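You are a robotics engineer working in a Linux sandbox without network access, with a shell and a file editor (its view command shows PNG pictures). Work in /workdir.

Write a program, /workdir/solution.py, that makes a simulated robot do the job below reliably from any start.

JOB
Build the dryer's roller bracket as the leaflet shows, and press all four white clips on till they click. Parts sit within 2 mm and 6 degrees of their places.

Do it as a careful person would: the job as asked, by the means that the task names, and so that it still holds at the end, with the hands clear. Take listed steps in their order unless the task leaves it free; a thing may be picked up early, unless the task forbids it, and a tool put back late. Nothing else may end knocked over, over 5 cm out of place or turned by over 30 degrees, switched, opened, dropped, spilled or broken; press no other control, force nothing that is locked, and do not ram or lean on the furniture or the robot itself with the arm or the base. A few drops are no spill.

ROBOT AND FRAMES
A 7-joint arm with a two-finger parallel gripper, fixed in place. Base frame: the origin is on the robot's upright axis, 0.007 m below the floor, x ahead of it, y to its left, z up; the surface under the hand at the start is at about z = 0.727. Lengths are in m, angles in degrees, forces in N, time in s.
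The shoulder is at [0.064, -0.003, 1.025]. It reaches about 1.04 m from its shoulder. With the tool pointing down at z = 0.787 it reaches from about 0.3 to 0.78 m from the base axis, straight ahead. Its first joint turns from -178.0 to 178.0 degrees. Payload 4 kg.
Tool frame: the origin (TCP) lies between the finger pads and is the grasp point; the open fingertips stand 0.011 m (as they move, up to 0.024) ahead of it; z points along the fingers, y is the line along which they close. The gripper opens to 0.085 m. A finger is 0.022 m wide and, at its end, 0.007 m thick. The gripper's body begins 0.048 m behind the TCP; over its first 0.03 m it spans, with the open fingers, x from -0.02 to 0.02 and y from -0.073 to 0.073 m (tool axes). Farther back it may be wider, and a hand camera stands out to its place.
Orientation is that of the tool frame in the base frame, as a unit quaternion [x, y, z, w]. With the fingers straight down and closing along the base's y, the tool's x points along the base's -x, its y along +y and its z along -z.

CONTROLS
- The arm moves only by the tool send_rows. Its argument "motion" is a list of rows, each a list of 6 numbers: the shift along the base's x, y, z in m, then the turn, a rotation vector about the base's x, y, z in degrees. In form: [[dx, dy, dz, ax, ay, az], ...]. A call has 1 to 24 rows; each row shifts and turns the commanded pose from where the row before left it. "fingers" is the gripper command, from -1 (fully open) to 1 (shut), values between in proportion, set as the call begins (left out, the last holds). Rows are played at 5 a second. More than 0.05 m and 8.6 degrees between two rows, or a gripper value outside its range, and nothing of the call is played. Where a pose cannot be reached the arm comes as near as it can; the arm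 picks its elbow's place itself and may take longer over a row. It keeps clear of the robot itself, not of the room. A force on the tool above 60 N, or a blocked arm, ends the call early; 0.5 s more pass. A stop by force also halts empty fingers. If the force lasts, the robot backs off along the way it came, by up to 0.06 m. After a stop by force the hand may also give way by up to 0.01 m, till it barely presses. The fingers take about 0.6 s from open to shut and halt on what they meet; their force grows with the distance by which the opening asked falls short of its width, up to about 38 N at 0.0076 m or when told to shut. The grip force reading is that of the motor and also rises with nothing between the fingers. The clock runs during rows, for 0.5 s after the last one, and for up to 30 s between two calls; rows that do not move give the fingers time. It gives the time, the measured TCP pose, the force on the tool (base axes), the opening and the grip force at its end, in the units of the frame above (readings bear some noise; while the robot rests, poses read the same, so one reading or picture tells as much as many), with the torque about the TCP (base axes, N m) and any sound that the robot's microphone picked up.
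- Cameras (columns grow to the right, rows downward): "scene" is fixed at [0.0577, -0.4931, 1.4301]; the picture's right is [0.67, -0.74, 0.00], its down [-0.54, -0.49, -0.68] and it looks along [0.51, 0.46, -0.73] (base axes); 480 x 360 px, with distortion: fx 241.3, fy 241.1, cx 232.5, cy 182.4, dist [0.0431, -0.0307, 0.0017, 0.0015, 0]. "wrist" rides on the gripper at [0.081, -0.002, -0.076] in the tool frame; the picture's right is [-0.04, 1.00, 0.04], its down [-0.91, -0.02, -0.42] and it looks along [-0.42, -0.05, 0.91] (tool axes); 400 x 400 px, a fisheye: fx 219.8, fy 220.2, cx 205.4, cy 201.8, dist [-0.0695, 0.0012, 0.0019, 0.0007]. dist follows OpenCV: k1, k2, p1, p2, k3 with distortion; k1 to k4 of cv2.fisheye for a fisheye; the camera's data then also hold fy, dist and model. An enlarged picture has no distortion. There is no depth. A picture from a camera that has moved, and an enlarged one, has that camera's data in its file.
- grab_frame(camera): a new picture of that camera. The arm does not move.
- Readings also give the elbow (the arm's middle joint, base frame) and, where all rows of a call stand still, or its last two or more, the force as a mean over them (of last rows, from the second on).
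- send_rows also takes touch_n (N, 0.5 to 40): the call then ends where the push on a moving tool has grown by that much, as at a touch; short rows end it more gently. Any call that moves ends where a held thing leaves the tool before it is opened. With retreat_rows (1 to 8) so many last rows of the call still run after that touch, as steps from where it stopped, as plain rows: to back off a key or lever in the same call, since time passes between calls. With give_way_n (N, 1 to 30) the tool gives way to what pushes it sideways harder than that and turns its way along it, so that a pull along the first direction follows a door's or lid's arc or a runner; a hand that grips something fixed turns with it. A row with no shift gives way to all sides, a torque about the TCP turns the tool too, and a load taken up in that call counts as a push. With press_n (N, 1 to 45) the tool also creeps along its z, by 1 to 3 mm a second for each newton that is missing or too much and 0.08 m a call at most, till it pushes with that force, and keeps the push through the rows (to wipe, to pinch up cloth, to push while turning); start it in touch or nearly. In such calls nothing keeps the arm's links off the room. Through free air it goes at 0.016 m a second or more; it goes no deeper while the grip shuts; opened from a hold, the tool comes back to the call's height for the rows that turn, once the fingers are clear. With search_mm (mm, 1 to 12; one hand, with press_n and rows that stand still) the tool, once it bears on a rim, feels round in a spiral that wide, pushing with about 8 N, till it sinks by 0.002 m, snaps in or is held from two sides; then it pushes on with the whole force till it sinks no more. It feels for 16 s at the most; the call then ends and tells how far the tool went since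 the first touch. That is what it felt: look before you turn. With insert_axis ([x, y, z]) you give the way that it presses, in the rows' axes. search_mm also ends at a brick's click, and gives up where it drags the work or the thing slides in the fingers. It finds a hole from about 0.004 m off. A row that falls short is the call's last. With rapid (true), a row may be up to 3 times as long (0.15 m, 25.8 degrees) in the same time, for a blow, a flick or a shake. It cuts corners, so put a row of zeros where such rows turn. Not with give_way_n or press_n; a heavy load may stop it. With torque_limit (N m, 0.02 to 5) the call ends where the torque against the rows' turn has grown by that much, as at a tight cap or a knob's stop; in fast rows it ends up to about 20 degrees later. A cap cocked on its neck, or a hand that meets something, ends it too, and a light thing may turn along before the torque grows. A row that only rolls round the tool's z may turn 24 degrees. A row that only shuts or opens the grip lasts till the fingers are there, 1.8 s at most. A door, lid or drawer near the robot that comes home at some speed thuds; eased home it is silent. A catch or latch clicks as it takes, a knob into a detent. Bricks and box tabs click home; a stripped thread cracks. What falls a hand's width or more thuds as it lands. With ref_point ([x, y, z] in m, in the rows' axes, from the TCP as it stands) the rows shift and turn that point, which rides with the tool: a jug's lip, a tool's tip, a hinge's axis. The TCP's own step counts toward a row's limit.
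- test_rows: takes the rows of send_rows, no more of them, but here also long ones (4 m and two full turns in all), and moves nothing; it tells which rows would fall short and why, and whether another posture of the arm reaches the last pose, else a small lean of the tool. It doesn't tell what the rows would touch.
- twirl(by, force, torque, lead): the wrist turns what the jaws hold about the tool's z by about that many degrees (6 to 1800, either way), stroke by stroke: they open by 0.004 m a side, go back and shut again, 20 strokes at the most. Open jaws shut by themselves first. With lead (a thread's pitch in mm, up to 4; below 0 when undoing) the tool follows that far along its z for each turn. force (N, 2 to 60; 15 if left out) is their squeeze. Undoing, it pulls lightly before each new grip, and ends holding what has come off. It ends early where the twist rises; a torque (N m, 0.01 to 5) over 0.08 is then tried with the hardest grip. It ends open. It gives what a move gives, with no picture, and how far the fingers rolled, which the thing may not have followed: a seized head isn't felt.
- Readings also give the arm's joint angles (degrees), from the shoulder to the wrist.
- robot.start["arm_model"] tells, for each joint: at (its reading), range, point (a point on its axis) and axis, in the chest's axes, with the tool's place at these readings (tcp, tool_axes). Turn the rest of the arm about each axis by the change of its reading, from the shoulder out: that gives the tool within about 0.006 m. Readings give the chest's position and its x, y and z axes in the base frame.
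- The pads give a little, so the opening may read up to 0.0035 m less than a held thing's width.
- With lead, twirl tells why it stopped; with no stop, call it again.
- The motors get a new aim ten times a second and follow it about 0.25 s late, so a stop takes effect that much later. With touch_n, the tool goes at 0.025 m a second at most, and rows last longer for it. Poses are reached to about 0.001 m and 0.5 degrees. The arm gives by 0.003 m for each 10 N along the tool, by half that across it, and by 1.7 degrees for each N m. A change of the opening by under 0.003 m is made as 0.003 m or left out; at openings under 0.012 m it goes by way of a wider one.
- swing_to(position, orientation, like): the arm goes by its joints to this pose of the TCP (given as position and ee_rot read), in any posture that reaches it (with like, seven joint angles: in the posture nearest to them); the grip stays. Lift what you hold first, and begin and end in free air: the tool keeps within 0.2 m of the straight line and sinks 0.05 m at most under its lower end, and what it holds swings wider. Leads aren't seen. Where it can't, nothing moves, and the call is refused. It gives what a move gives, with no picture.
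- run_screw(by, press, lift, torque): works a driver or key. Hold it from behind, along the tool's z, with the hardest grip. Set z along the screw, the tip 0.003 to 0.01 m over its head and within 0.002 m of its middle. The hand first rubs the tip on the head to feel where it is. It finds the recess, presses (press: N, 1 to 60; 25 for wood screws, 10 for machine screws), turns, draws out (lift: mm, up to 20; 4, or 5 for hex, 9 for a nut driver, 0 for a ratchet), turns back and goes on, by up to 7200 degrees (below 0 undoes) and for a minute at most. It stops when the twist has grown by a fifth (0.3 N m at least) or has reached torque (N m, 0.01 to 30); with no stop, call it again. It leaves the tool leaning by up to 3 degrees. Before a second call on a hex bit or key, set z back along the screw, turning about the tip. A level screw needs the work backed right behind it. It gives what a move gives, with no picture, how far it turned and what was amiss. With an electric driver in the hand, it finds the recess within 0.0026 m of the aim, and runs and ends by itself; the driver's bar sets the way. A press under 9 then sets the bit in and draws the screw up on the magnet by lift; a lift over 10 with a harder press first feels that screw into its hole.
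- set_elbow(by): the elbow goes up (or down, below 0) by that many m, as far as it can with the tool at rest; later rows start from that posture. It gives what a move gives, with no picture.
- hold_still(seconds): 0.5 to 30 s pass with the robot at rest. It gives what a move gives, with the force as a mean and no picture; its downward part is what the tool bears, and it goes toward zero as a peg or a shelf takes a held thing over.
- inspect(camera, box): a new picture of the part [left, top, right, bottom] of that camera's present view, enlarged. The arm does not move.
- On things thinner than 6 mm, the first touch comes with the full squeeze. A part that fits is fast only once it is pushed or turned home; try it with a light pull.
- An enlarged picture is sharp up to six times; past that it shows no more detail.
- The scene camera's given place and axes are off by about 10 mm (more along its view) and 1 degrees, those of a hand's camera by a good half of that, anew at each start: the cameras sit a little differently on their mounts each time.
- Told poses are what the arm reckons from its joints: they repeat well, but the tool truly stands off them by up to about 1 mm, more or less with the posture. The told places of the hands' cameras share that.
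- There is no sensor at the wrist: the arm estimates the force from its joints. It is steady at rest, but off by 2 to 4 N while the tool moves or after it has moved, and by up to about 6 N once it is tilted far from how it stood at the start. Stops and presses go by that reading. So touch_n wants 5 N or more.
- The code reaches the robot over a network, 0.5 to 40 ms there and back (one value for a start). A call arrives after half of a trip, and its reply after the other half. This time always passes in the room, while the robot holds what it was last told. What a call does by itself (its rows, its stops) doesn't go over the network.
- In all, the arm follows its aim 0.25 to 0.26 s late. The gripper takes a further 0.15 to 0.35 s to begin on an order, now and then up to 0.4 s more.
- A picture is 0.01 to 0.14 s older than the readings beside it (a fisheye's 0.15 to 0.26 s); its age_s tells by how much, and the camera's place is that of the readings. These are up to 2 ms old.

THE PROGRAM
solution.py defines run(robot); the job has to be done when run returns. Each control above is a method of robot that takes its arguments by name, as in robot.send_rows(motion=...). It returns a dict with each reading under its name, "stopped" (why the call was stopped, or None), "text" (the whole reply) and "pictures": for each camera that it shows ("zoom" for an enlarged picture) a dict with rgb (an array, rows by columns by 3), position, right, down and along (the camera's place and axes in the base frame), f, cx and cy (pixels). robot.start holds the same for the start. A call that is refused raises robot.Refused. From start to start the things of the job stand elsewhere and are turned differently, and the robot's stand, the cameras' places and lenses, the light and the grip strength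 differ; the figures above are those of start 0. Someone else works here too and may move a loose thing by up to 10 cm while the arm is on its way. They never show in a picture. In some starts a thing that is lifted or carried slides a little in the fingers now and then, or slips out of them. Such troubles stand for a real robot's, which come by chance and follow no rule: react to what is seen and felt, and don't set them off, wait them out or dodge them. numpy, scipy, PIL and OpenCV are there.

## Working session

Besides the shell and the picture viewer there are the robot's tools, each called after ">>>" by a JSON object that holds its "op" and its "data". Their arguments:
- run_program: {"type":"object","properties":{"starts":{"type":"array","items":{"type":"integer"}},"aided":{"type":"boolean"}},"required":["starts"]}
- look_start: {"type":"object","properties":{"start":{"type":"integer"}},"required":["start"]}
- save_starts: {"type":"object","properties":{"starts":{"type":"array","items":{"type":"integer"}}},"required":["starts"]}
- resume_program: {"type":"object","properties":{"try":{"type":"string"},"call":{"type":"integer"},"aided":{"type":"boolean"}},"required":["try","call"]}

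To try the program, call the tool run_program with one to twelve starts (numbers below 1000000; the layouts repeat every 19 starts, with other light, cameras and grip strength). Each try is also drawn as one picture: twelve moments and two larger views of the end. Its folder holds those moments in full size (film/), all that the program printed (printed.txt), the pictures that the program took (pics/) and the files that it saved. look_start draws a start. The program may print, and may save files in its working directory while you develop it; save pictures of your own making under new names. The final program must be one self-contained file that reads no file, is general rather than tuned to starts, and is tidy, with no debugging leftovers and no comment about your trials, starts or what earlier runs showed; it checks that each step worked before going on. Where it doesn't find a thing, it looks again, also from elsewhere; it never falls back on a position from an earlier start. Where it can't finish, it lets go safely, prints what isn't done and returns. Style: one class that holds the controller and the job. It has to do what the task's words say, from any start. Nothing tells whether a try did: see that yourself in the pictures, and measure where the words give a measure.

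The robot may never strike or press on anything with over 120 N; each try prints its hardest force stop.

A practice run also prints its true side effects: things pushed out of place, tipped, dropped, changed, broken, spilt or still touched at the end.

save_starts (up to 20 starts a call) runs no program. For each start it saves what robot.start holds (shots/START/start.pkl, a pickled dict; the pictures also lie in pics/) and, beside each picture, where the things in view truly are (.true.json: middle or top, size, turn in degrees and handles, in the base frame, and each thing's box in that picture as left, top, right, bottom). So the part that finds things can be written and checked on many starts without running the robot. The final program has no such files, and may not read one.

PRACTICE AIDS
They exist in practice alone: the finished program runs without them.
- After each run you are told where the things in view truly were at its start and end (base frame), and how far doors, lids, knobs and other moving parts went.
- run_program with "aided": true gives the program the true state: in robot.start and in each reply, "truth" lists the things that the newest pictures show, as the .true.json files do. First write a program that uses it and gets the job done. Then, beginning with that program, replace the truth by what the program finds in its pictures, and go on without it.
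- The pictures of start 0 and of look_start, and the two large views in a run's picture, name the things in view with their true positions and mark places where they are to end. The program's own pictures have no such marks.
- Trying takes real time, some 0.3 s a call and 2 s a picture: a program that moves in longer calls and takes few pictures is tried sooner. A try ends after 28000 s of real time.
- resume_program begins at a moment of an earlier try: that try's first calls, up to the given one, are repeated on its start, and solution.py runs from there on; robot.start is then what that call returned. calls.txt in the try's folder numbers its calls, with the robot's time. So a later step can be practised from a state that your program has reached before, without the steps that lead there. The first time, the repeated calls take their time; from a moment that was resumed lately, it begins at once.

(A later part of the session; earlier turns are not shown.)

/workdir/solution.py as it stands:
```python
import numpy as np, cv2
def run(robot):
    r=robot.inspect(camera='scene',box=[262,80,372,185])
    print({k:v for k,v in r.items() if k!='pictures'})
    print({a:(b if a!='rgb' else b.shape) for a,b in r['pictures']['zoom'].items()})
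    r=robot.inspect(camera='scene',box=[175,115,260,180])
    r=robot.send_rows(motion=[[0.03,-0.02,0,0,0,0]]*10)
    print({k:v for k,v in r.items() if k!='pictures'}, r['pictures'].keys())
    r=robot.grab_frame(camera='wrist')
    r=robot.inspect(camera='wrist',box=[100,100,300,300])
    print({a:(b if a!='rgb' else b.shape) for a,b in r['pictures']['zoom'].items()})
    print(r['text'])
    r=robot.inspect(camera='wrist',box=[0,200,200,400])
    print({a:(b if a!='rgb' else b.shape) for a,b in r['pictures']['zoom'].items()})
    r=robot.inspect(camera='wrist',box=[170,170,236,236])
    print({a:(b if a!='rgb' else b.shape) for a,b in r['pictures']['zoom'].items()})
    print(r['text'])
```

```bash
cd /workdir; cat > lst.py <<'E'
import json,pickle,sys,os
S=sorted([int(s) for s in os.listdir('shots')],key=lambda s:(s%19,s))
for s in S:
    if len(sys.argv)>1 and str(s%19) not in sys.argv[1:]: continue
    d=pickle.load(open(f'shots/{s}/start.pkl','rb'))
    t=json.load(open(f'shots/{s}/pics/000_scene.true.json'))['things']
    print(s%19,s,d['position'][:2],' '.join(f"{x['name'].split()[-1][:3]}{x['centre']}"+(f"y{x['yaw']:.0f}" if x['name'][0] in 'di' else '')+(f"T{x['tilt']}" if x['tilt'] else '')+(f"L{x['size'][0]}" if x['name'][0]=='d' else '') for x in sorted(t,key=lambda x:x['name']) if x['name'][0] not in 'rw').replace(', ',',').replace('0.','.'))
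E
python3 lst.py 0 1 3 5 9 13 12 10
```

```text
0 0 [0.335, 0.3599] rol[.457,.5,.738] rol[.6,-.198,.75] bus[.458,.371,.733] bus[.576,.04,.745] bus[.594,.478,.745] bra[.695,.145,.773]y-92L.322 arm[.547,.15,.765]y103 pul[.466,.237,.737]
0 19 [0.2252, 0.4005] rol[.457,.5,.738] rol[.6,-.198,.75] bus[.458,.371,.733] bus[.576,.04,.745] bus[.594,.478,.745] bra[.695,.145,.773]y-92L.322 arm[.547,.15,.765]y103 pul[.466,.237,.737]
0 38 [0.4585, 0.0368] rol[.457,.5,.738] rol[.6,-.198,.75] bus[.458,.371,.733] bus[.576,.04,.745] bus[.594,.478,.745] bra[.695,.145,.773]y-92L.322 arm[.547,.15,.765]y103 pul[.466,.237,.737]
0 57 [0.2334, 0.4214] rol[.457,.5,.738] rol[.6,-.198,.75] bus[.458,.371,.733] bus[.576,.04,.745] bus[.594,.478,.745] bra[.695,.145,.773]y-92L.322 arm[.547,.15,.765]y103 pul[.466,.237,.737]
1 1 [0.4572, -0.0496] rol[.427,.379,.728] rol[.623,-.263,.74] bus[.468,.211,.724] bus[.588,.121,.735] bus[.569,.23,.735] bra[.689,.116,.763]y-77L.318 arm[.56,.059,.755]y103 pul[.704,-.18,.739]
1 20 [0.3244, 0.3072] rol[.428,.379,.728] rol[.623,-.263,.74] bus[.468,.211,.724] bus[.569,.229,.735] bra[.689,.116,.763]y-77L.318 arm[.56,.059,.755]y103 pul[.704,-.18,.739]
3 3 [0.4659, 0.0658] rol[.384,.565,.729] rol[.617,-.109,.741] bus[.386,.39,.724] bus[.479,-.006,.73]T43 bus[.516,.646,.724] bra[.676,.222,.765]y-96L.33 arm[.525,.228,.756]y-84 pul[.437,.254,.728]
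3 22 [0.5243, 0.0143] rol[.384,.565,.729] rol[.617,-.109,.741] bus[.386,.39,.724] bus[.479,-.006,.73]T43 bus[.516,.646,.724] bra[.676,.222,.765]y-96L.33 arm[.525,.228,.756]y-84 pul[.437,.254,.728]
3 41 [0.4588, -0.0272] rol[.384,.565,.729] rol[.617,-.109,.741] bus[.386,.39,.724] bus[.479,-.006,.73]T43 bus[.516,.646,.724] bra[.676,.222,.765]y-96L.33 arm[.525,.228,.756]y-84 pul[.437,.254,.728]
3 60 [0.4965, 0.1305] rol[.384,.565,.729] rol[.617,-.109,.741] bus[.386,.39,.724] bus[.479,-.006,.73]T43 bus[.516,.646,.724] bra[.676,.222,.765]y-96L.33 arm[.525,.228,.756]y-84 pul[.437,.254,.728]
3 5000 [0.4611, 0.0174] rol[.384,.565,.729] rol[.617,-.109,.741] bus[.386,.39,.724] bus[.479,-.006,.73]T43 bus[.516,.646,.724] bra[.676,.222,.765]y-96L.33 arm[.525,.228,.756]y-84 pul[.437,.254,.728]
5 5 [0.5162, -0.1699] rol[.565,.521,.741]T12 rol[.661,-.208,.747] bus[.668,.31,.742] bus[.547,-.032,.736]T41 bus[.66,.26,.742] bra[.765,.102,.771]y-102L.328 arm[.614,.119,.762]y88 pul[.524,.137,.735]
5 24 [0.5306, -0.086] rol[.565,.521,.741]T12 rol[.661,-.208,.747] bus[.668,.31,.742] bus[.547,-.032,.736]T41 bus[.66,.26,.742] bra[.765,.102,.771]y-102L.328 arm[.614,.119,.762]y88 pul[.524,.137,.735]
5 43 [0.3098, 0.3522] rol[.565,.521,.741]T12 rol[.661,-.208,.747] bus[.668,.31,.742] bus[.547,-.032,.736]T41 bus[.66,.26,.742] bra[.765,.102,.771]y-102L.328 arm[.614,.119,.762]y88 pul[.524,.137,.735]
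5 62 [0.4584, 0.0338] rol[.565,.521,.741]T12 rol[.661,-.208,.747] bus[.668,.31,.742] bus[.547,-.032,.736]T41 bus[.66,.26,.742] bra[.765,.102,.771]y-102L.328 arm[.614,.119,.762]y88 pul[.524,.137,.735]
5 100 [0.5274, -0.0056] rol[.565,.521,.741]T12 rol[.661,-.208,.747] bus[.668,.31,.742] bus[.547,-.032,.736]T41 bus[.66,.26,.742] bra[.765,.102,.771]y-102L.328 arm[.614,.119,.762]y88 pul[.524,.137,.735]
9 9 [0.1521, -0.4828] rol[.582,-.086,.731] rol[.185,-.668,.742] bus[.519,-.152,.726] bus[.248,-.362,.726] bus[.699,-.136,.726] bra[.472,-.517,.764]y-123L.307 arm[.403,-.425,.756]y-137 pul[.3,-.478,.741]
9 28 [0.4848, -0.0554] rol[.582,-.086,.731] rol[.185,-.668,.742] bus[.519,-.152,.726] bus[.248,-.362,.726] bus[.699,-.136,.726] bra[.472,-.516,.764]y-123L.307 arm[.403,-.425,.756]y-137 pul[.3,-.478,.741]
9 47 [0.459, -0.0274] rol[.582,-.086,.731] rol[.185,-.668,.742] bus[.519,-.152,.726] bus[.248,-.362,.726] bus[.699,-.136,.726] bra[.472,-.517,.764]y-123L.307 arm[.403,-.425,.756]y-137 pul[.3,-.478,.741]
9 66 [0.4472, -0.3095] rol[.582,-.086,.731] rol[.185,-.668,.742] bus[.519,-.152,.726] bus[.248,-.362,.726] bus[.699,-.136,.726] bra[.472,-.516,.764]y-123L.307 arm[.403,-.425,.756]y-137 pul[.3,-.478,.741]
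10 10 [0.5044, 0.202] rol[.611,.392,.748] rol[.487,-.251,.736] bus[.485,.183,.731] bus[.576,-.096,.743] bus[.628,.161,.743] bra[.709,.06,.771]y-98L.318 arm[.569,.008,.762]y88 pul[.473,-.094,.735]
10 77777 [0.4207, -0.186] rol[.611,.392,.748] rol[.487,-.251,.736] bus[.485,.183,.731] bus[.576,-.096,.743] bus[.628,.161,.743] bra[.709,.06,.771]y-98L.318 arm[.569,.008,.762]y88 pul[.473,-.094,.735]
12 12 [0.4617, -0.286] rol[.592,.421,.746]T22 rol[.596,-.314,.747] bus[.651,.237,.743] bus[.654,.015,.743] bus[.543,.176,.731] bra[.741,-.016,.771]y-99L.32 arm[.581,.026,.762]y91 pul[.517,.039,.735]
12 1000 [0.3973, 0.1877] rol[.592,.421,.746]T22 rol[.596,-.314,.747] bus[.651,.237,.743] bus[.654,.015,.743] bus[.543,.176,.731] bra[.741,-.016,.771]y-99L.32 arm[.581,.026,.762]y91 pul[.517,.039,.735]
13 13 [0.43, -0.1635] rol[.473,.233,.739] rol[.638,-.238,.75] bus[.487,.381,.734] bus[.541,.107,.745] bus[.566,.514,.734] bra[.758,.189,.773]y114L.312 arm[.588,.133,.764]y86 pul[.497,-.055,.738]
13 32 [0.4917, 0.0471] rol[.473,.233,.739] rol[.638,-.238,.75] bus[.487,.381,.734] bus[.541,.107,.745] bus[.566,.514,.734] bra[.758,.189,.773]y114L.312 arm[.588,.133,.764]y86 pul[.497,-.055,.738]
```

```bash
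cd /workdir; cat > ex_base.py <<'E'
import numpy as np, cv2, pickle
from scipy.spatial.transform import Rotation as Rot
np.set_printoptions(precision=4,suppress=True,linewidth=200)
def tool(yaw,lean=0):
    return (Rot.from_euler('z',yaw,degrees=True)*Rot.from_euler('x',180,degrees=True)*Rot.from_euler('y',lean,degrees=True)).as_matrix()
class B:
    def __init__(s,robot):
        s.r=robot; s.take(robot.start); w=robot.start['pictures']['wrist']; s.w=w
        s.Rc=s.R.T@np.c_[w['right'],w['down'],w['along']]; s.pc=s.R.T@(w['position']-s.p); s.log=[]
    def take(s,r):
        s.p=np.array(r['position']); s.R=Rot.from_quat(r['ee_rot']).as_matrix(); s.last=r; return r
    def rows(s,m,**k):
        r=s.take(s.r.send_rows(motion=np.asarray(m,float).tolist(),**k)); return r
    def go(s,p,R=None,step=.04,pad=0,**k):
        R=s.R if R is None else R
        d=np.array(p)-s.p; a=Rot.from_matrix(R@s.R.T).as_rotvec(degrees=True)
        n=int(max(np.ceil(np.linalg.norm(d)/step),np.ceil(np.linalg.norm(a)/8.4),1))
        r=s.rows([np.r_[d,a]/n]*n+[[0]*6]*pad,**k)
        print('go',np.array(p),'err mm',(s.p-p)*1000,Rot.from_matrix(s.R@R.T).as_rotvec(degrees=True).round(2),r['stopped'],r['joint angles'],r['ft_force'],r['time'])
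        return r
    def zoom(s,X,half,tag=''):
        c=s.Rc.T@(s.R.T@(np.array(X)-s.p)-s.pc); w=s.w
        K=np.array([[w['f'],0,w['cx']],[0,w['fy'],w['cy']],[0,0,1]])
        u=cv2.fisheye.projectPoints(c.reshape(1,1,3),np.zeros(3),np.zeros(3),K,np.array(w['dist']))[0].ravel()
        r=s.r.inspect(camera='wrist',box=[int(u[0]-half),int(u[1]-half),int(u[0]+half),int(u[1]+half)])
        s.log.append(dict(tag=tag,pic=r['pictures']['zoom'],p=s.p,R=s.R,q=s.last['joint angles'],X=X,op=s.last['opening'],truth=r.get('truth')))
        print('zoom',len(s.log)-1,tag,r['text'])
        return r
    def view(s,X,R,off,half,tag=''):
        s.go(np.array(X)-R@np.array(off),R,pad=2); return s.zoom(X,half,tag)
    def save(s): pickle.dump(dict(log=s.log,Rc=s.Rc,pc=s.pc),open('log.pkl','wb'))
E
cat ex_base.py > solution.py; cat >> solution.py <<'E'
def run(robot):
    b=B(robot)
    try:
        b.go([.5,.3,.95],tool(120))
        b.go([.5,.3,.95],tool(20))
        for i in range(3):
            r=b.rows([[0]*6]); print(r['position'],r['ee_rot'],r['ft_force'])
        for i in range(4):
            r=b.rows([[0.0003,0,0,0,0,0]]); print(r['position'],r['ee_rot'],r['ft_force'])
        W=[0.535,0.36,0.751]
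        for yaw,lean in [(20,0),(110,0),(-70,0),(20,25)]:
            b.view(W,tool(yaw,lean),[.02,0,.055],36,'washer')
        b.view(W,tool(20,0),[.08,0,.06],36,'washer')
        b.view(W,tool(20,0),[-.04,0,.2],36,'washer')
        b.view(W,tool(20,-15),[-.05,0,.04],36,'washer')
        C=[0.601,0.425,0.753]
        b.view(C,tool(20,0),[.08,0,.05],40,'clip')
        b.view(C,tool(20,-15),[-.05,0,.04],36,'clip')
        for X,n,h in [([0.458,0.371,0.735],'bush',34),([0.457,0.5,0.742],'roller',60),([0.466,0.237,0.74],'pulley',54)]:
            b.view(X,tool(40,0),[.08,0,.06],h,n)
            b.view(X,tool(40,-15),[-.05,0,.05],h,n)
        A=[0.547,0.15,0.752]
        b.view(A,tool(13,0),[.07,0,.09],95,'arm')
        b.view([0.543,0.165,0.765],tool(13,-15),[-.06,0,.05],40,'arm')
        for y in (.27,.195,.085,.02):
            b.view([0.695+(y-.145)*.035,y,0.783],tool(140,-20),[-.07,0,.04],44,'post')
        b.go([.5,0,1.0],tool(150,-20),pad=2)
        b.r.grab_frame(camera='wrist')
        for y in (0,-.18):
            for x,z in ((.87,.8),(.93,.93)):
                b.zoom([x,y,z],45,'leaf')
    finally: b.save()
E
```

```text
(no output)
```

>>> {"op": "run_program", "data": {"starts": [0], "aided": true}}

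```text
start 0: the program crashed; ended at 28 s after 37 calls; force stops 0; side effects: none; picture: runs/004_start0/film.png
truly, at the start (base frame, m): dryer roller bracket middle [0.695, 0.145, 0.773], turned -92.0 degrees; bronze bushing middle [0.458, 0.371, 0.733], turned -18.0 degrees; red fiber washer middle [0.535, 0.36, 0.75], turned 86.0 degrees; black drum roller middle [0.457, 0.5, 0.738], turned -71.0 degrees; red fiber washer middle [0.534, 0.426, 0.75], turned -88.0 degrees; bronze bushing middle [0.576, 0.04, 0.745], turned -29.0 degrees; red fiber washer middle [0.543, -0.048, 0.75], turned 85.0 degrees; black drum roller middle [0.6, -0.198, 0.75], turned -72.0 degrees; red fiber washer middle [0.543, -0.112, 0.75], turned 94.0 degrees; bronze bushing middle [0.594, 0.478, 0.745], turned 43.0 degrees; idler arm middle [0.547, 0.15, 0.765], turned 103.0 degrees; red fiber washer middle [0.536, 0.292, 0.75], turned -72.0 degrees; yellow idler pulley middle [0.466, 0.237, 0.737], turned 70.0 degrees; white retaining clip middle [0.601, 0.425, 0.75], turned -73.0 degrees; white retaining clip middle [0.61, -0.106, 0.75], turned -82.0 degrees; white retaining clip middle [0.529, 0.491, 0.75], turned -83.0 degrees
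truly, at the end (base frame, m): dryer roller bracket middle [0.695, 0.145, 0.773], turned -92.0 degrees; bronze bushing middle [0.458, 0.371, 0.733], turned -18.0 degrees; red fiber washer middle [0.535, 0.36, 0.75], turned 86.0 degrees; black drum roller middle [0.457, 0.5, 0.738], turned -71.0 degrees; red fiber washer middle [0.534, 0.426, 0.75], turned -88.0 degrees; black drum roller middle [0.6, -0.198, 0.75], turned -72.0 degrees; red fiber washer middle [0.543, -0.112, 0.75], turned 94.0 degrees; bronze bushing middle [0.594, 0.478, 0.745], turned 43.0 degrees; idler arm middle [0.547, 0.15, 0.765], turned 103.0 degrees; red fiber washer middle [0.536, 0.292, 0.75], turned -72.0 degrees; yellow idler pulley middle [0.466, 0.237, 0.737], turned 70.0 degrees; white retaining clip middle [0.601, 0.425, 0.75], turned -73.0 degrees; white retaining clip middle [0.61, -0.106, 0.75], turned -82.0 degrees; white retaining clip middle [0.529, 0.491, 0.75], turned -83.0 degrees; white retaining clip middle [0.54, -0.179, 0.75], turned -104.0 degrees; dryer parts board middle [0.651, 0.159, 0.741], turned -89.0 degrees
2] 22.9
zoom 6 washer 5.38 times; it has an f, cx and cy of its own
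go [0.5258 0.3976 0.803 ] err mm [  5.3754 -26.2384   3.9   ] [   0.14    0.02 -125.27] None [11.4, 88.0, -102.0, 68.2, 92.8, 101.8, 175.2] [-0.3, -1.6, -0.2] 23.6
zoom 7 clip 3.46 times; it has an f, cx and cy of its own
go [0.6561 0.4451 0.7787] err mm [-124.9121  -73.6592   28.2039] [ -12.36  -13.54 -124.44] None [11.4, 88.0, -102.0, 68.2, 92.8, 101.8, 175.2] [-0.3, -1.6, -0.2] 24.3
zoom 8 clip 3.90 times; it has an f, cx and cy of its own
go [0.3967 0.3196 0.795 ] err mm [134.4836  50.623   12.    ] [   0.05   -0.14 -145.27] None [11.5, 89.1, -104.1, 68.4, 94.6, 103.4, 175.2] [-0.1, -0.8, 0.6] 25.0
zoom 9 bush 4.19 times; it has an f, cx and cy of its own
go [0.5049 0.4104 0.7704] err mm [ 26.1895 -40.2625  36.4447] [ -10.68  -16.89 -144.22] None [11.5, 89.1, -104.1, 68.4, 94.6, 103.4, 175.2] [0.0, -0.8, 0.6] 25.7
zoom 10 bush 4.19 times; it has an f, cx and cy of its own
go [0.3957 0.4486 0.802 ] err mm [135.4836 -79.777    3.6   ] [   0.14    0.05 -145.27] None [11.3, 89.2, -104.0, 68.8, 94.6, 103.3, 175.1] [0.1, -1.0, 0.8] 26.4
zoom 11 roller 0.93 times; it has an f, cx and cy of its own
go [0.5039 0.5394 0.7774] err mm [  27.1895 -170.5625   28.2447] [ -10.59  -16.7  -144.24] None [11.3, 89.2, -104.0, 68.7, 94.6, 103.3, 175.1] [0.1, -0.9, 0.8] 27.1
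zoom 12 roller 0.93 times; it has an f, cx and cy of its own
go [0.4047 0.1856 0.8   ] err mm [126.2836 181.623    5.8   ] [   0.14    0.05 -145.27] None [11.0, 89.2, -104.0, 69.0, 94.5, 103.3, 175.0] [0.5, -0.8, 0.9] 27.9
Traceback (most recent call last):
  File "solution.py", line 51, in run
    b.view(X,tool(40,0),[.08,0,.06],h,n)
    ~~~~~~^^^^^^^^^^^^^^^^^^^^^^^^^^^^^^
  File "solution.py", line 30, in view
    s.go(np.array(X)-R@np.array(off),R,pad=2); return s.zoom(X,half,tag)
                                                      ~~~~~~^^^^^^^^^^^^
  File "solution.py", line 25, in zoom
    r=s.r.inspect(camera='wrist',box=[int(u[0]-half),int(u[1]-half),int(u[0]+half),int(u[1]+half)])
Refused: -28 is not a number from 0 to 400
```

```bash
cd /workdir; head -26 runs/004_start0/printed.txt
```

```text
go [0.5  0.3  0.95] err mm [-0.2 -0.2  0.2] [-0.1   0.06 -0.1 ] None [41.5, 34.6, 12.7, 76.6, -7.6, 69.6, 91.6] [0.0, -1.2, -1.3] 2.2
go [0.5  0.3  0.95] err mm [-0.6  0.2  0.3] [-0.11 -0.02 -0.08] None [55.1, 37.6, 37.5, 77.4, -22.7, 72.6, 3.2] [0.4, -1.1, -1.2] 5.1
[0.4994, 0.3002, 0.9503] [0.985, 0.174, 0.0, 0.001] [0.8, -0.5, -1.1]
[0.4994, 0.3002, 0.9505] [0.985, 0.174, 0.0, 0.001] [0.8, -0.6, -1.1]
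[0.4994, 0.3002, 0.9504] [0.985, 0.174, 0.0, 0.001] [0.8, -0.6, -1.1]
[0.4994, 0.3002, 0.9504] [0.985, 0.174, 0.0, 0.001] [0.8, -0.5, -1.1]
[0.5002, 0.3007, 0.9504] [0.985, 0.174, 0.0, 0.001] [-0.2, -1.2, -0.2]
[0.5009, 0.3, 0.9503] [0.985, 0.174, 0.0, 0.001] [0.1, -1.3, -0.1]
[0.5008, 0.3, 0.9503] [0.985, 0.174, 0.0, 0.001] [0.1, -1.3, -0.1]
go [0.5162 0.3532 0.806 ] err mm [ 0.6939  0.1404 -0.6   ] [-0.11 -0.02  0.04] None [54.5, 52.7, 32.8, 76.5, -29.9, 59.5, 3.2] [-0.6, -0.7, -0.7] 11.8
zoom 0 washer 5.40 times; it has an f, cx and cy of its own
go [0.5418 0.3412 0.806 ] err mm [-0.0404 -0.0061  1.1   ] [0.07 0.09 0.2 ] None [39.9, 51.2, 9.5, 72.4, -9.0, 57.2, 81.2] [0.5, -1.9, 0.6] 14.9
zoom 1 washer 5.40 times; it has an f, cx and cy of its own
go [0.5282 0.3788 0.806 ] err mm [ 3.2404 -7.4939  0.8   ] [  0.1   -0.07 -35.27] None [11.4, 88.1, -102.1, 68.2, 92.8, 101.8, 175.2] [-0.2, -1.6, -0.1] 20.0
zoom 2 washer 5.38 times; it has an f, cx and cy of its own
go [0.4961 0.3459 0.7924] err mm [35.0752 25.5494 14.6054] [  20.92   22.59 -122.87] None [11.4, 88.0, -102.0, 68.2, 92.8, 101.8, 175.2] [-0.3, -1.6, -0.2] 20.7
zoom 3 washer 5.38 times; it has an f, cx and cy of its own
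go [0.4598 0.3326 0.811 ] err mm [71.3754 38.7616 -4.    ] [   0.14    0.02 -125.27] None [11.4, 88.0, -102.0, 68.2, 92.8, 101.8, 175.2] [-0.3, -1.7, -0.2] 21.4
zoom 4 washer 5.38 times; it has an f, cx and cy of its own
go [0.5726 0.3737 0.951 ] err mm [ -41.3877   -2.2808 -144.1   ] [   0.14    0.02 -125.27] None [11.4, 88.0, -102.0, 68.2, 92.8, 101.8, 175.2] [-0.4, -1.6, -0.2] 22.2
zoom 5 washer 5.38 times; it has an f, cx and cy of its own
go [0.5901 0.3801 0.7767] err mm [-58.9121  -8.6592  30.2039] [ -12.36  -13.54 -124.44] None [11.4, 88.0, -102.0, 68.2, 92.8, 101.8, 175.2] [-0.4, -1.6, -0.2] 22.9
zoom 6 washer 5.38 times; it has an f, cx and cy of its own
go [0.5258 0.3976 0.803 ] err mm [  5.3754 -26.2384   3.9   ] [   0.14    0.02 -125.27] None [11.4, 88.0, -102.0, 68.2, 92.8, 101.8, 175.2] [-0.3, -1.6, -0.2] 23.6
zoom 7 clip 3.46 times; it has an f, cx and cy of its own
go [0.6561 0.4451 0.7787] err mm [-124.9121  -73.6592   28.2039] [ -12.36  -13.54 -124.44] None [11.4, 88.0, -102.0, 68.2, 92.8, 101.8, 175.2] [-0.3, -1.6, -0.2] 24.3
```

```bash
cd /workdir; python3 - <<'E'
s=open('ex_base.py').read()
a=s.index('    def go'); b=s.index('    def zoom')
s=s[:a]+'''    def go(s,p,R=None,step=.04,pad=0,**k):
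        R=s.cR if R is None else R; p=np.array(p)
        yaw=lambda R:np.degrees(np.arctan2(R[0,1],-R[1,1]))
        az=lambda p:np.degrees(np.arctan2(p[1],p[0]-.06))
        wrap=lambda a:(a+180)%360-180
        j7=s.last['joint angles'][6]
        y0=az(s.cp)+j7+wrap(yaw(s.cR)-az(s.cp)-j7); y1=az(p)+wrap(yaw(R)-az(p))
        Z=lambda a:Rot.from_euler('z',a,degrees=True)
        L0=Z(-y0)*Rot.from_matrix(s.cR); L1=Z(-y1)*Rot.from_matrix(R); dl=(L1*L0.inv()).as_rotvec()
        d=p-s.cp
        n=int(max(np.ceil(np.linalg.norm(d)/step),np.ceil(np.hypot(y1-y0,np.degrees(np.linalg.norm(dl)))/8.2),1))
        Rs=[Z(y0+(y1-y0)*t)*Rot.from_rotvec(dl*t)*L0 for t in np.linspace(0,1,n+1)]
        m=[np.r_[d/n,(Rs[i+1]*Rs[i].inv()).as_rotvec(degrees=True)] for i in range(n)]+[[0]*6]*pad
        for i in range(0,len(m),24): r=s.rows(m[i:i+24],**k)
        s.cp=p; s.cR=R
        print('go',np.array(p),'err mm',((s.p-p)*1000).round(1),Rot.from_matrix(s.R@R.T).as_rotvec(degrees=True).round(2),r['stopped'],r['joint angles'],r['ft_force'],r['time'])
        if np.linalg.norm(s.p-p)>.003: print(r['text']); s.cp=s.p; s.cR=s.R
        return r
'''+s[b:]
s=s.replace("s.log=[]","s.log=[]; s.cp=s.p; s.cR=s.R").replace("        r=s.r.inspect","        u=np.clip(u,half,400-half)\n        r=s.r.inspect")
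old=open('solution.py').read()
open('ex_base.py','w').write(s)
open('solution.py','w').write(s+old[old.index('def run'):].replace("r=b.rows([[0.0003,0,0,0,0,0]]);","r=b.go(b.cp+[.0003,0,0]);"))
E
```

```text
(no output)
```

>>> {"op": "run_program", "data": {"starts": [0], "aided": true}}

```text
start 0: the program ran to its end; ended at 62 s after 57 calls; force stops 0; side effects: none; picture: runs/005_start0/film.png
truly, at the start (base frame, m): dryer roller bracket middle [0.695, 0.145, 0.773], turned -92.0 degrees; bronze bushing middle [0.458, 0.371, 0.733], turned -18.0 degrees; red fiber washer middle [0.535, 0.36, 0.75], turned 86.0 degrees; black drum roller middle [0.457, 0.5, 0.738], turned -71.0 degrees; red fiber washer middle [0.534, 0.426, 0.75], turned -88.0 degrees; bronze bushing middle [0.576, 0.04, 0.745], turned -29.0 degrees; red fiber washer middle [0.543, -0.048, 0.75], turned 85.0 degrees; black drum roller middle [0.6, -0.198, 0.75], turned -72.0 degrees; red fiber washer middle [0.543, -0.112, 0.75], turned 94.0 degrees; bronze bushing middle [0.594, 0.478, 0.745], turned 43.0 degrees; idler arm middle [0.547, 0.15, 0.765], turned 103.0 degrees; red fiber washer middle [0.536, 0.292, 0.75], turned -72.0 degrees; yellow idler pulley middle [0.466, 0.237, 0.737], turned 70.0 degrees; white retaining clip middle [0.601, 0.425, 0.75], turned -73.0 degrees; white retaining clip middle [0.61, -0.106, 0.75], turned -82.0 degrees; white retaining clip middle [0.529, 0.491, 0.75], turned -83.0 degrees
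truly, at the end (base frame, m): dryer roller bracket middle [0.695, 0.145, 0.773], turned -92.0 degrees; red fiber washer middle [0.535, 0.36, 0.75], turned 86.0 degrees; black drum roller middle [0.457, 0.5, 0.738], turned -71.0 degrees; bronze bushing middle [0.576, 0.04, 0.745], turned -29.0 degrees; red fiber washer middle [0.543, -0.048, 0.75], turned 85.0 degrees; black drum roller middle [0.6, -0.198, 0.75], turned -72.0 degrees; red fiber washer middle [0.543, -0.112, 0.75], turned 94.0 degrees; idler arm middle [0.547, 0.15, 0.765], turned 103.0 degrees; red fiber washer middle [0.536, 0.292, 0.75], turned -72.0 degrees; yellow idler pulley middle [0.466, 0.237, 0.737], turned 70.0 degrees; white retaining clip middle [0.61, -0.106, 0.75], turned -82.0 degrees; white retaining clip middle [0.54, -0.179, 0.75], turned -104.0 degrees; dryer parts board middle [0.651, 0.159, 0.741], turned -89.0 degrees; small red t-shirt middle [0.654, -0.339, 0.766], its own corners (two of the hem, then the upper outer ends) [[0.576, -0.344, 0.734], [0.637, -0.336, 0.734], [0.698, -0.426, 0.741], [0.585, -0.276, 0.733]], the middle of its top edge [0.747, -0.359, 0.734], 18% lying open
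0.036]
ft_force: [-1.8, -1.9, -0.1]
wrist_torque: [0.18, -0.29, 0.14]
opening: 0.0851
gripper_force: 0.1
joint angles: [51.7, 82.0, 30.1, 7.8, -31.5, 103.1, -7.9]
elbow: [0.3229, 0.3239, 1.0798]
out of reach, approached as far as the arm can: row 4 (row 4: the arm is stretched; short by 0.03 m and 3.0 degrees)
joints allow a turn about the tool's z of: [170.0, -180.0]
chest position: [0.0, -0.0, 1.025]
chest axes: [[1.0, 0.0, 0.0], [0.0, 1.0, 0.0], [0.0, 0.0, 1.0]]
zoom 12 roller 2.77 times; it has an f, cx and cy of its own
go [0.4047 0.1856 0.8   ] err mm [-0.5  0.4  0. ] [-0.08  0.22  0.13] None [50.2, 35.5, 31.2, 116.6, -30.7, 36.3, 41.8] [-0.3, -1.3, -0.7] 46.0
zoom 13 pulley 2.62 times; it has an f, cx and cy of its own
go [0.5129 0.2764 0.7754] err mm [-0.2  0.2 -0.2] [-0.05  0.02 -0.02] None [48.0, 59.8, 33.4, 69.1, -25.9, 73.6, 25.4] [-1.0, -2.4, 0.0] 47.8
zoom 14 pulley 2.82 times; it has an f, cx and cy of its own
go [0.4788 0.1343 0.842 ] err mm [-0.5  0.6 -0.3] [ 0.35 -0.07  0.1 ] None [45.0, 36.9, 41.3, 105.9, -32.0, 49.2, 25.3] [-0.1, -0.8, -1.6] 49.7
zoom 15 arm 1.29 times; it has an f, cx and cy of its own
go [0.6121 0.1809 0.7978] err mm [-0.5  0.6 -1.1] [ 0.21 -0.05 -0.05] None [30.9, 65.0, 37.4, 52.6, -32.4, 86.1, 12.1] [-1.4, -2.3, 0.1] 51.5
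zoom 16 arm 3.76 times; it has an f, cx and cy of its own
go [0.6385 0.3211 0.7966] err mm [ 0.2  1.5 -1. ] [0.2  0.2  0.23] None [47.8, 59.8, 22.9, 61.6, -0.6, 55.9, 103.9] [0.6, -0.2, -0.4] 55.6
zoom 17 post 3.07 times; it has an f, cx and cy of its own
go [0.6359 0.2461 0.7966] err mm [-0.1  1.4 -1.2] [0.2  0.2  0.23] None [43.4, 54.3, 21.9, 74.6, 1.4, 46.6, 108.1] [0.7, -0.3, -1.0] 57.0
zoom 18 post 3.07 times; it has an f, cx and cy of its own
go [0.632  0.1361 0.7966] err mm [-0.1  1.  -0.8] [0.11 0.23 0.1 ] None [35.0, 48.6, 21.4, 88.0, 2.6, 35.9, 116.3] [1.9, -0.3, -0.3] 58.5
zoom 19 post 3.06 times; it has an f, cx and cy of its own
go [0.6298 0.0711 0.7966] err mm [ 0.1  1.8 -0.9] [0.11 0.23 0.1 ] None [28.7, 46.4, 21.0, 93.2, 2.4, 30.9, 122.8] [1.0, -0.3, -0.5] 59.8
zoom 20 post 3.07 times; it has an f, cx and cy of its own
go [0.5 0.  1. ] err mm [ 0.4  1.  -0.4] [-0.2   0.13 -0.06] None [26.8, 10.4, 21.4, 108.3, 11.2, 46.3, 137.1] [-0.1, 0.3, -0.7] 62.1
zoom 21 leaf 2.94 times; it has an f, cx and cy of its own
zoom 22 leaf 1.93 times; it has an f, cx and cy of its own
zoom 23 leaf 3.53 times; it has an f, cx and cy of its own
zoom 24 leaf 2.38 times; it has an f, cx and cy of its own
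```

```bash
cd /workdir; R=$(ls -d runs/* | tail -1); cat $R/printed.txt | grep -v ^zoom; ls $R; cat > mont.py <<'E'
import pickle,sys,cv2,numpy as np
d=pickle.load(open(sys.argv[1]+'/log.pkl','rb'))['log']
idx=eval(sys.argv[2]); cols=int(sys.argv[3]); sz=int(sys.argv[4])
ims=[]
for i in idx:
    im=cv2.resize(d[i]['pic']['rgb'][...,::-1],(sz,sz),interpolation=cv2.INTER_CUBIC).copy()
    cv2.putText(im,f"{i} {d[i]['tag']}",(4,14),0,.5,(255,0,255),1); ims.append(im)
while len(ims)%cols: ims.append(ims[0]*0)
cv2.imwrite(sys.argv[5] if len(sys.argv)>5 else 'v/m.png',np.vstack([np.hstack(ims[i:i+cols]) for i in range(0,len(ims),cols)]))
E
python3 mont.py $R "range(16)" 4 400; python3 mont.py $R "range(16,22)" 3 600 v/m2.png
```

```text
go [0.5  0.3  0.95] err mm [0.8 0.2 0.9] [ 0.07  0.36 -0.  ] None [41.2, 34.9, 12.7, 75.9, -7.9, 70.3, 91.9] [0.1, -1.2, -0.8] 2.1
go [0.5  0.3  0.95] err mm [-0.1 -0.4  0.2] [ 0.07  0.25 -0.3 ] None [54.6, 37.6, 37.0, 77.2, -22.7, 72.8, 3.1] [0.4, -0.8, -0.4] 5.2
[0.4999, 0.2997, 0.9505] [0.985, 0.173, -0.001, -0.001] [0.5, -0.6, -0.4]
[0.4999, 0.2997, 0.9505] [0.985, 0.173, -0.001, -0.001] [0.5, -0.7, -0.4]
[0.4999, 0.2997, 0.9505] [0.985, 0.173, -0.001, -0.001] [0.5, -0.6, -0.4]
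go [0.5003 0.3    0.95  ] err mm [-0.4 -0.3  0.5] [ 0.09  0.13 -0.08] None [54.5, 37.5, 36.9, 77.2, -22.7, 72.8, 3.3] [0.4, -0.6, -0.4] 8.0
[0.4999, 0.2997, 0.9505] [0.985, 0.173, -0.001, -0.001] [0.4, -0.6, -0.4]
go [0.5006 0.3    0.95  ] err mm [-0.2  0.3  0.2] [ 0.07  0.25 -0.08] None [54.5, 37.7, 36.9, 76.9, -22.7, 72.9, 3.2] [-0.6, -1.3, -0.1] 8.7
[0.5004, 0.3003, 0.9502] [0.985, 0.173, -0.002, -0.001] [-0.6, -1.3, -0.1]
go [0.5009 0.3    0.95  ] err mm [-0.5  0.3  0.2] [ 0.09  0.13 -0.08] None [54.5, 37.7, 36.9, 76.9, -22.7, 72.9, 3.2] [-0.5, -1.2, -0.1] 9.4
[0.5004, 0.3003, 0.9502] [0.985, 0.173, -0.001, -0.001] [-0.5, -1.2, -0.1]
go [0.5012 0.3    0.95  ] err mm [-0.8  0.3  0.3] [ 0.09  0.13 -0.08] None [54.5, 37.7, 36.9, 76.9, -22.7, 72.9, 3.2] [-0.5, -1.2, -0.1] 10.1
[0.5004, 0.3003, 0.9503] [0.985, 0.173, -0.001, -0.001] [-0.5, -1.2, -0.1]
go [0.5162 0.3532 0.806 ] err mm [-0.2  0.1 -0.2] [ 0.07  0.25 -0.08] None [54.1, 52.5, 32.2, 76.5, -29.5, 59.5, 2.9] [-0.6, -0.8, -0.3] 11.8
go [0.5418 0.3412 0.806 ] err mm [-0.4  0.3  0.4] [-0.07 -0.09  0.04] None [40.8, 51.2, 10.9, 72.6, -9.9, 57.0, 81.5] [-0.1, -1.7, 0.1] 14.9
go [0.5282 0.3788 0.806 ] err mm [ 0.  -0.2  0.1] [-0.07 -0.09  0.2 ] None [61.9, 60.2, 51.0, 70.4, -45.9, 69.4, -80.4] [-0.3, -2.2, -1.1] 20.3
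go [0.4961 0.3459 0.7924] err mm [-0.9  0.2  0.7] [-0.03  0.03 -0.19] None [59.1, 42.0, 22.4, 109.3, -29.5, 9.0, 3.0] [0.5, 0.7, -1.3] 23.6
go [0.4598 0.3326 0.811 ] err mm [-0.4  0.3  1. ] [0.   0.   0.17] None [54.0, 44.4, 23.9, 89.9, -21.5, 50.3, -2.1] [1.0, -1.3, 0.5] 25.3
go [0.5726 0.3737 0.951 ] err mm [-0.4  0.6  1.2] [0.   0.   0.17] None [44.9, 50.6, 24.6, 47.1, -18.8, 85.2, -6.8] [0.0, -2.1, 0.2] 27.2
go [0.5901 0.3801 0.7767] err mm [-0.4  0.7  0.9] [-0.21 -0.09  0.36] None [35.6, 81.2, 19.8, 10.9, -22.5, 103.2, -11.9] [-0.5, -2.5, -0.1] 29.2
go [0.5258 0.3976 0.803 ] err mm [-0.3  0.6  1.2] [-0.04  0.23  0.04] None [51.7, 55.5, 24.5, 66.4, -22.7, 62.8, -6.3] [1.9, -1.3, 0.2] 31.3
go [0.6561 0.4451 0.7787] err mm [-55.5 -20.2  10.8] [ 2.19 -6.   -0.02] None [37.6, 83.2, 30.9, 2.3, -33.3, 103.1, -16.7] [-0.2, -1.2, 0.1] 33.6
time: 33.6
position: [0.6006, 0.4249, 0.7895]
ee_rot: [0.982, 0.173, -0.074, 0.013]
ft_force: [-0.2, -1.2, 0.1]
wrist_torque: [0.24, -0.04, 0.09]
opening: 0.0851
gripper_force: 0.1
joint angles: [37.6, 83.2, 30.9, 2.3, -33.3, 103.1, -16.7]
elbow: [0.395, 0.25, 1.0721]
out of reach, approached as far as the arm can: row 3 (row 3: joint 4 at its end (1 is at the shoulder); short by 0.025 m and 3.0 degrees)
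joints allow a turn about the tool's z of: [160.0, -190.0]
chest position: [0.0, -0.0, 1.025]
chest axes: [[1.0, 0.0, 0.0], [0.0, 1.0, 0.0], [0.0, 0.0, 1.0]]
go [0.3967 0.3196 0.795 ] err mm [ 0.1  0.3 -0.2] [ 0.28  0.23 -0.23] None [63.5, 42.3, 31.3, 102.6, -30.8, 43.8, 23.8] [-0.3, -1.1, 0.1] 36.9
go [0.5049 0.4104 0.7704] err mm [-0.3  0.2 -0.7] [0.29 0.16 0.19] None [51.6, 69.8, 30.8, 43.3, -27.9, 87.2, 9.8] [-0.8, -2.1, 0.3] 38.8
go [0.3957 0.4486 0.802 ] err mm [-0.2 -0.1 -0.2] [-0.11 -0.04  0.35] None [71.0, 51.3, 33.3, 80.9, -30.6, 57.1, 9.5] [-1.0, -2.0, -0.9] 40.4
go [0.5039 0.5394 0.7774] err mm [-23.  -19.8   4.3] [ 1.96 -2.43  0.12] None [51.7, 82.0, 30.1, 7.8, -31.5, 103.1, -7.9] [-1.8, -1.9, -0.1] 42.6
time: 42.6
position: [0.4809, 0.5196, 0.7817]
ee_rot: [0.934, 0.341, -0.097, 0.036]
ft_force: [-1.8, -1.9, -0.1]
wrist_torque: [0.18, -0.29, 0.14]
opening: 0.0851
gripper_force: 0.1
joint angles: [51.7, 82.0, 30.1, 7.8, -31.5, 103.1, -7.9]
elbow: [0.3229, 0.3239, 1.0798]
out of reach, approached as far as the arm can: row 4 (row 4: the arm is stretched; short by 0.03 m and 3.0 degrees)
joints allow a turn about the tool's z of: [170.0, -180.0]
chest position: [0.0, -0.0, 1.025]
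chest axes: [[1.0, 0.0, 0.0], [0.0, 1.0, 0.0], [0.0, 0.0, 1.0]]
go [0.4047 0.1856 0.8   ] err mm [-0.5  0.4  0. ] [-0.08  0.22  0.13] None [50.2, 35.5, 31.2, 116.6, -30.7, 36.3, 41.8] [-0.3, -1.3, -0.7] 46.0
go [0.5129 0.2764 0.7754] err mm [-0.2  0.2 -0.2] [-0.05  0.02 -0.02] None [48.0, 59.8, 33.4, 69.1, -25.9, 73.6, 25.4] [-1.0, -2.4, 0.0] 47.8
go [0.4788 0.1343 0.842 ] err mm [-0.5  0.6 -0.3] [ 0.35 -0.07  0.1 ] None [45.0, 36.9, 41.3, 105.9, -32.0, 49.2, 25.3] [-0.1, -0.8, -1.6] 49.7
go [0.6121 0.1809 0.7978] err mm [-0.5  0.6 -1.1] [ 0.21 -0.05 -0.05] None [30.9, 65.0, 37.4, 52.6, -32.4, 86.1, 12.1] [-1.4, -2.3, 0.1] 51.5
go [0.6385 0.3211 0.7966] err mm [ 0.2  1.5 -1. ] [0.2  0.2  0.23] None [47.8, 59.8, 22.9, 61.6, -0.6, 55.9, 103.9] [0.6, -0.2, -0.4] 55.6
go [0.6359 0.2461 0.7966] err mm [-0.1  1.4 -1.2] [0.2  0.2  0.23] None [43.4, 54.3, 21.9, 74.6, 1.4, 46.6, 108.1] [0.7, -0.3, -1.0] 57.0
go [0.632  0.1361 0.7966] err mm [-0.1  1.  -0.8] [0.11 0.23 0.1 ] None [35.0, 48.6, 21.4, 88.0, 2.6, 35.9, 116.3] [1.9, -0.3, -0.3] 58.5
go [0.6298 0.0711 0.7966] err mm [ 0.1  1.8 -0.9] [0.11 0.23 0.1 ] None [28.7, 46.4, 21.0, 93.2, 2.4, 30.9, 122.8] [1.0, -0.3, -0.5] 59.8
go [0.5 0.  1. ] err mm [ 0.4  1.  -0.4] [-0.2   0.13 -0.06] None [26.8, 10.4, 21.4, 108.3, 11.2, 46.3, 137.1] [-0.1, 0.3, -0.7] 62.1
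calls.txt
film
film.png
log.pkl
pics
printed.txt
solution.py
```

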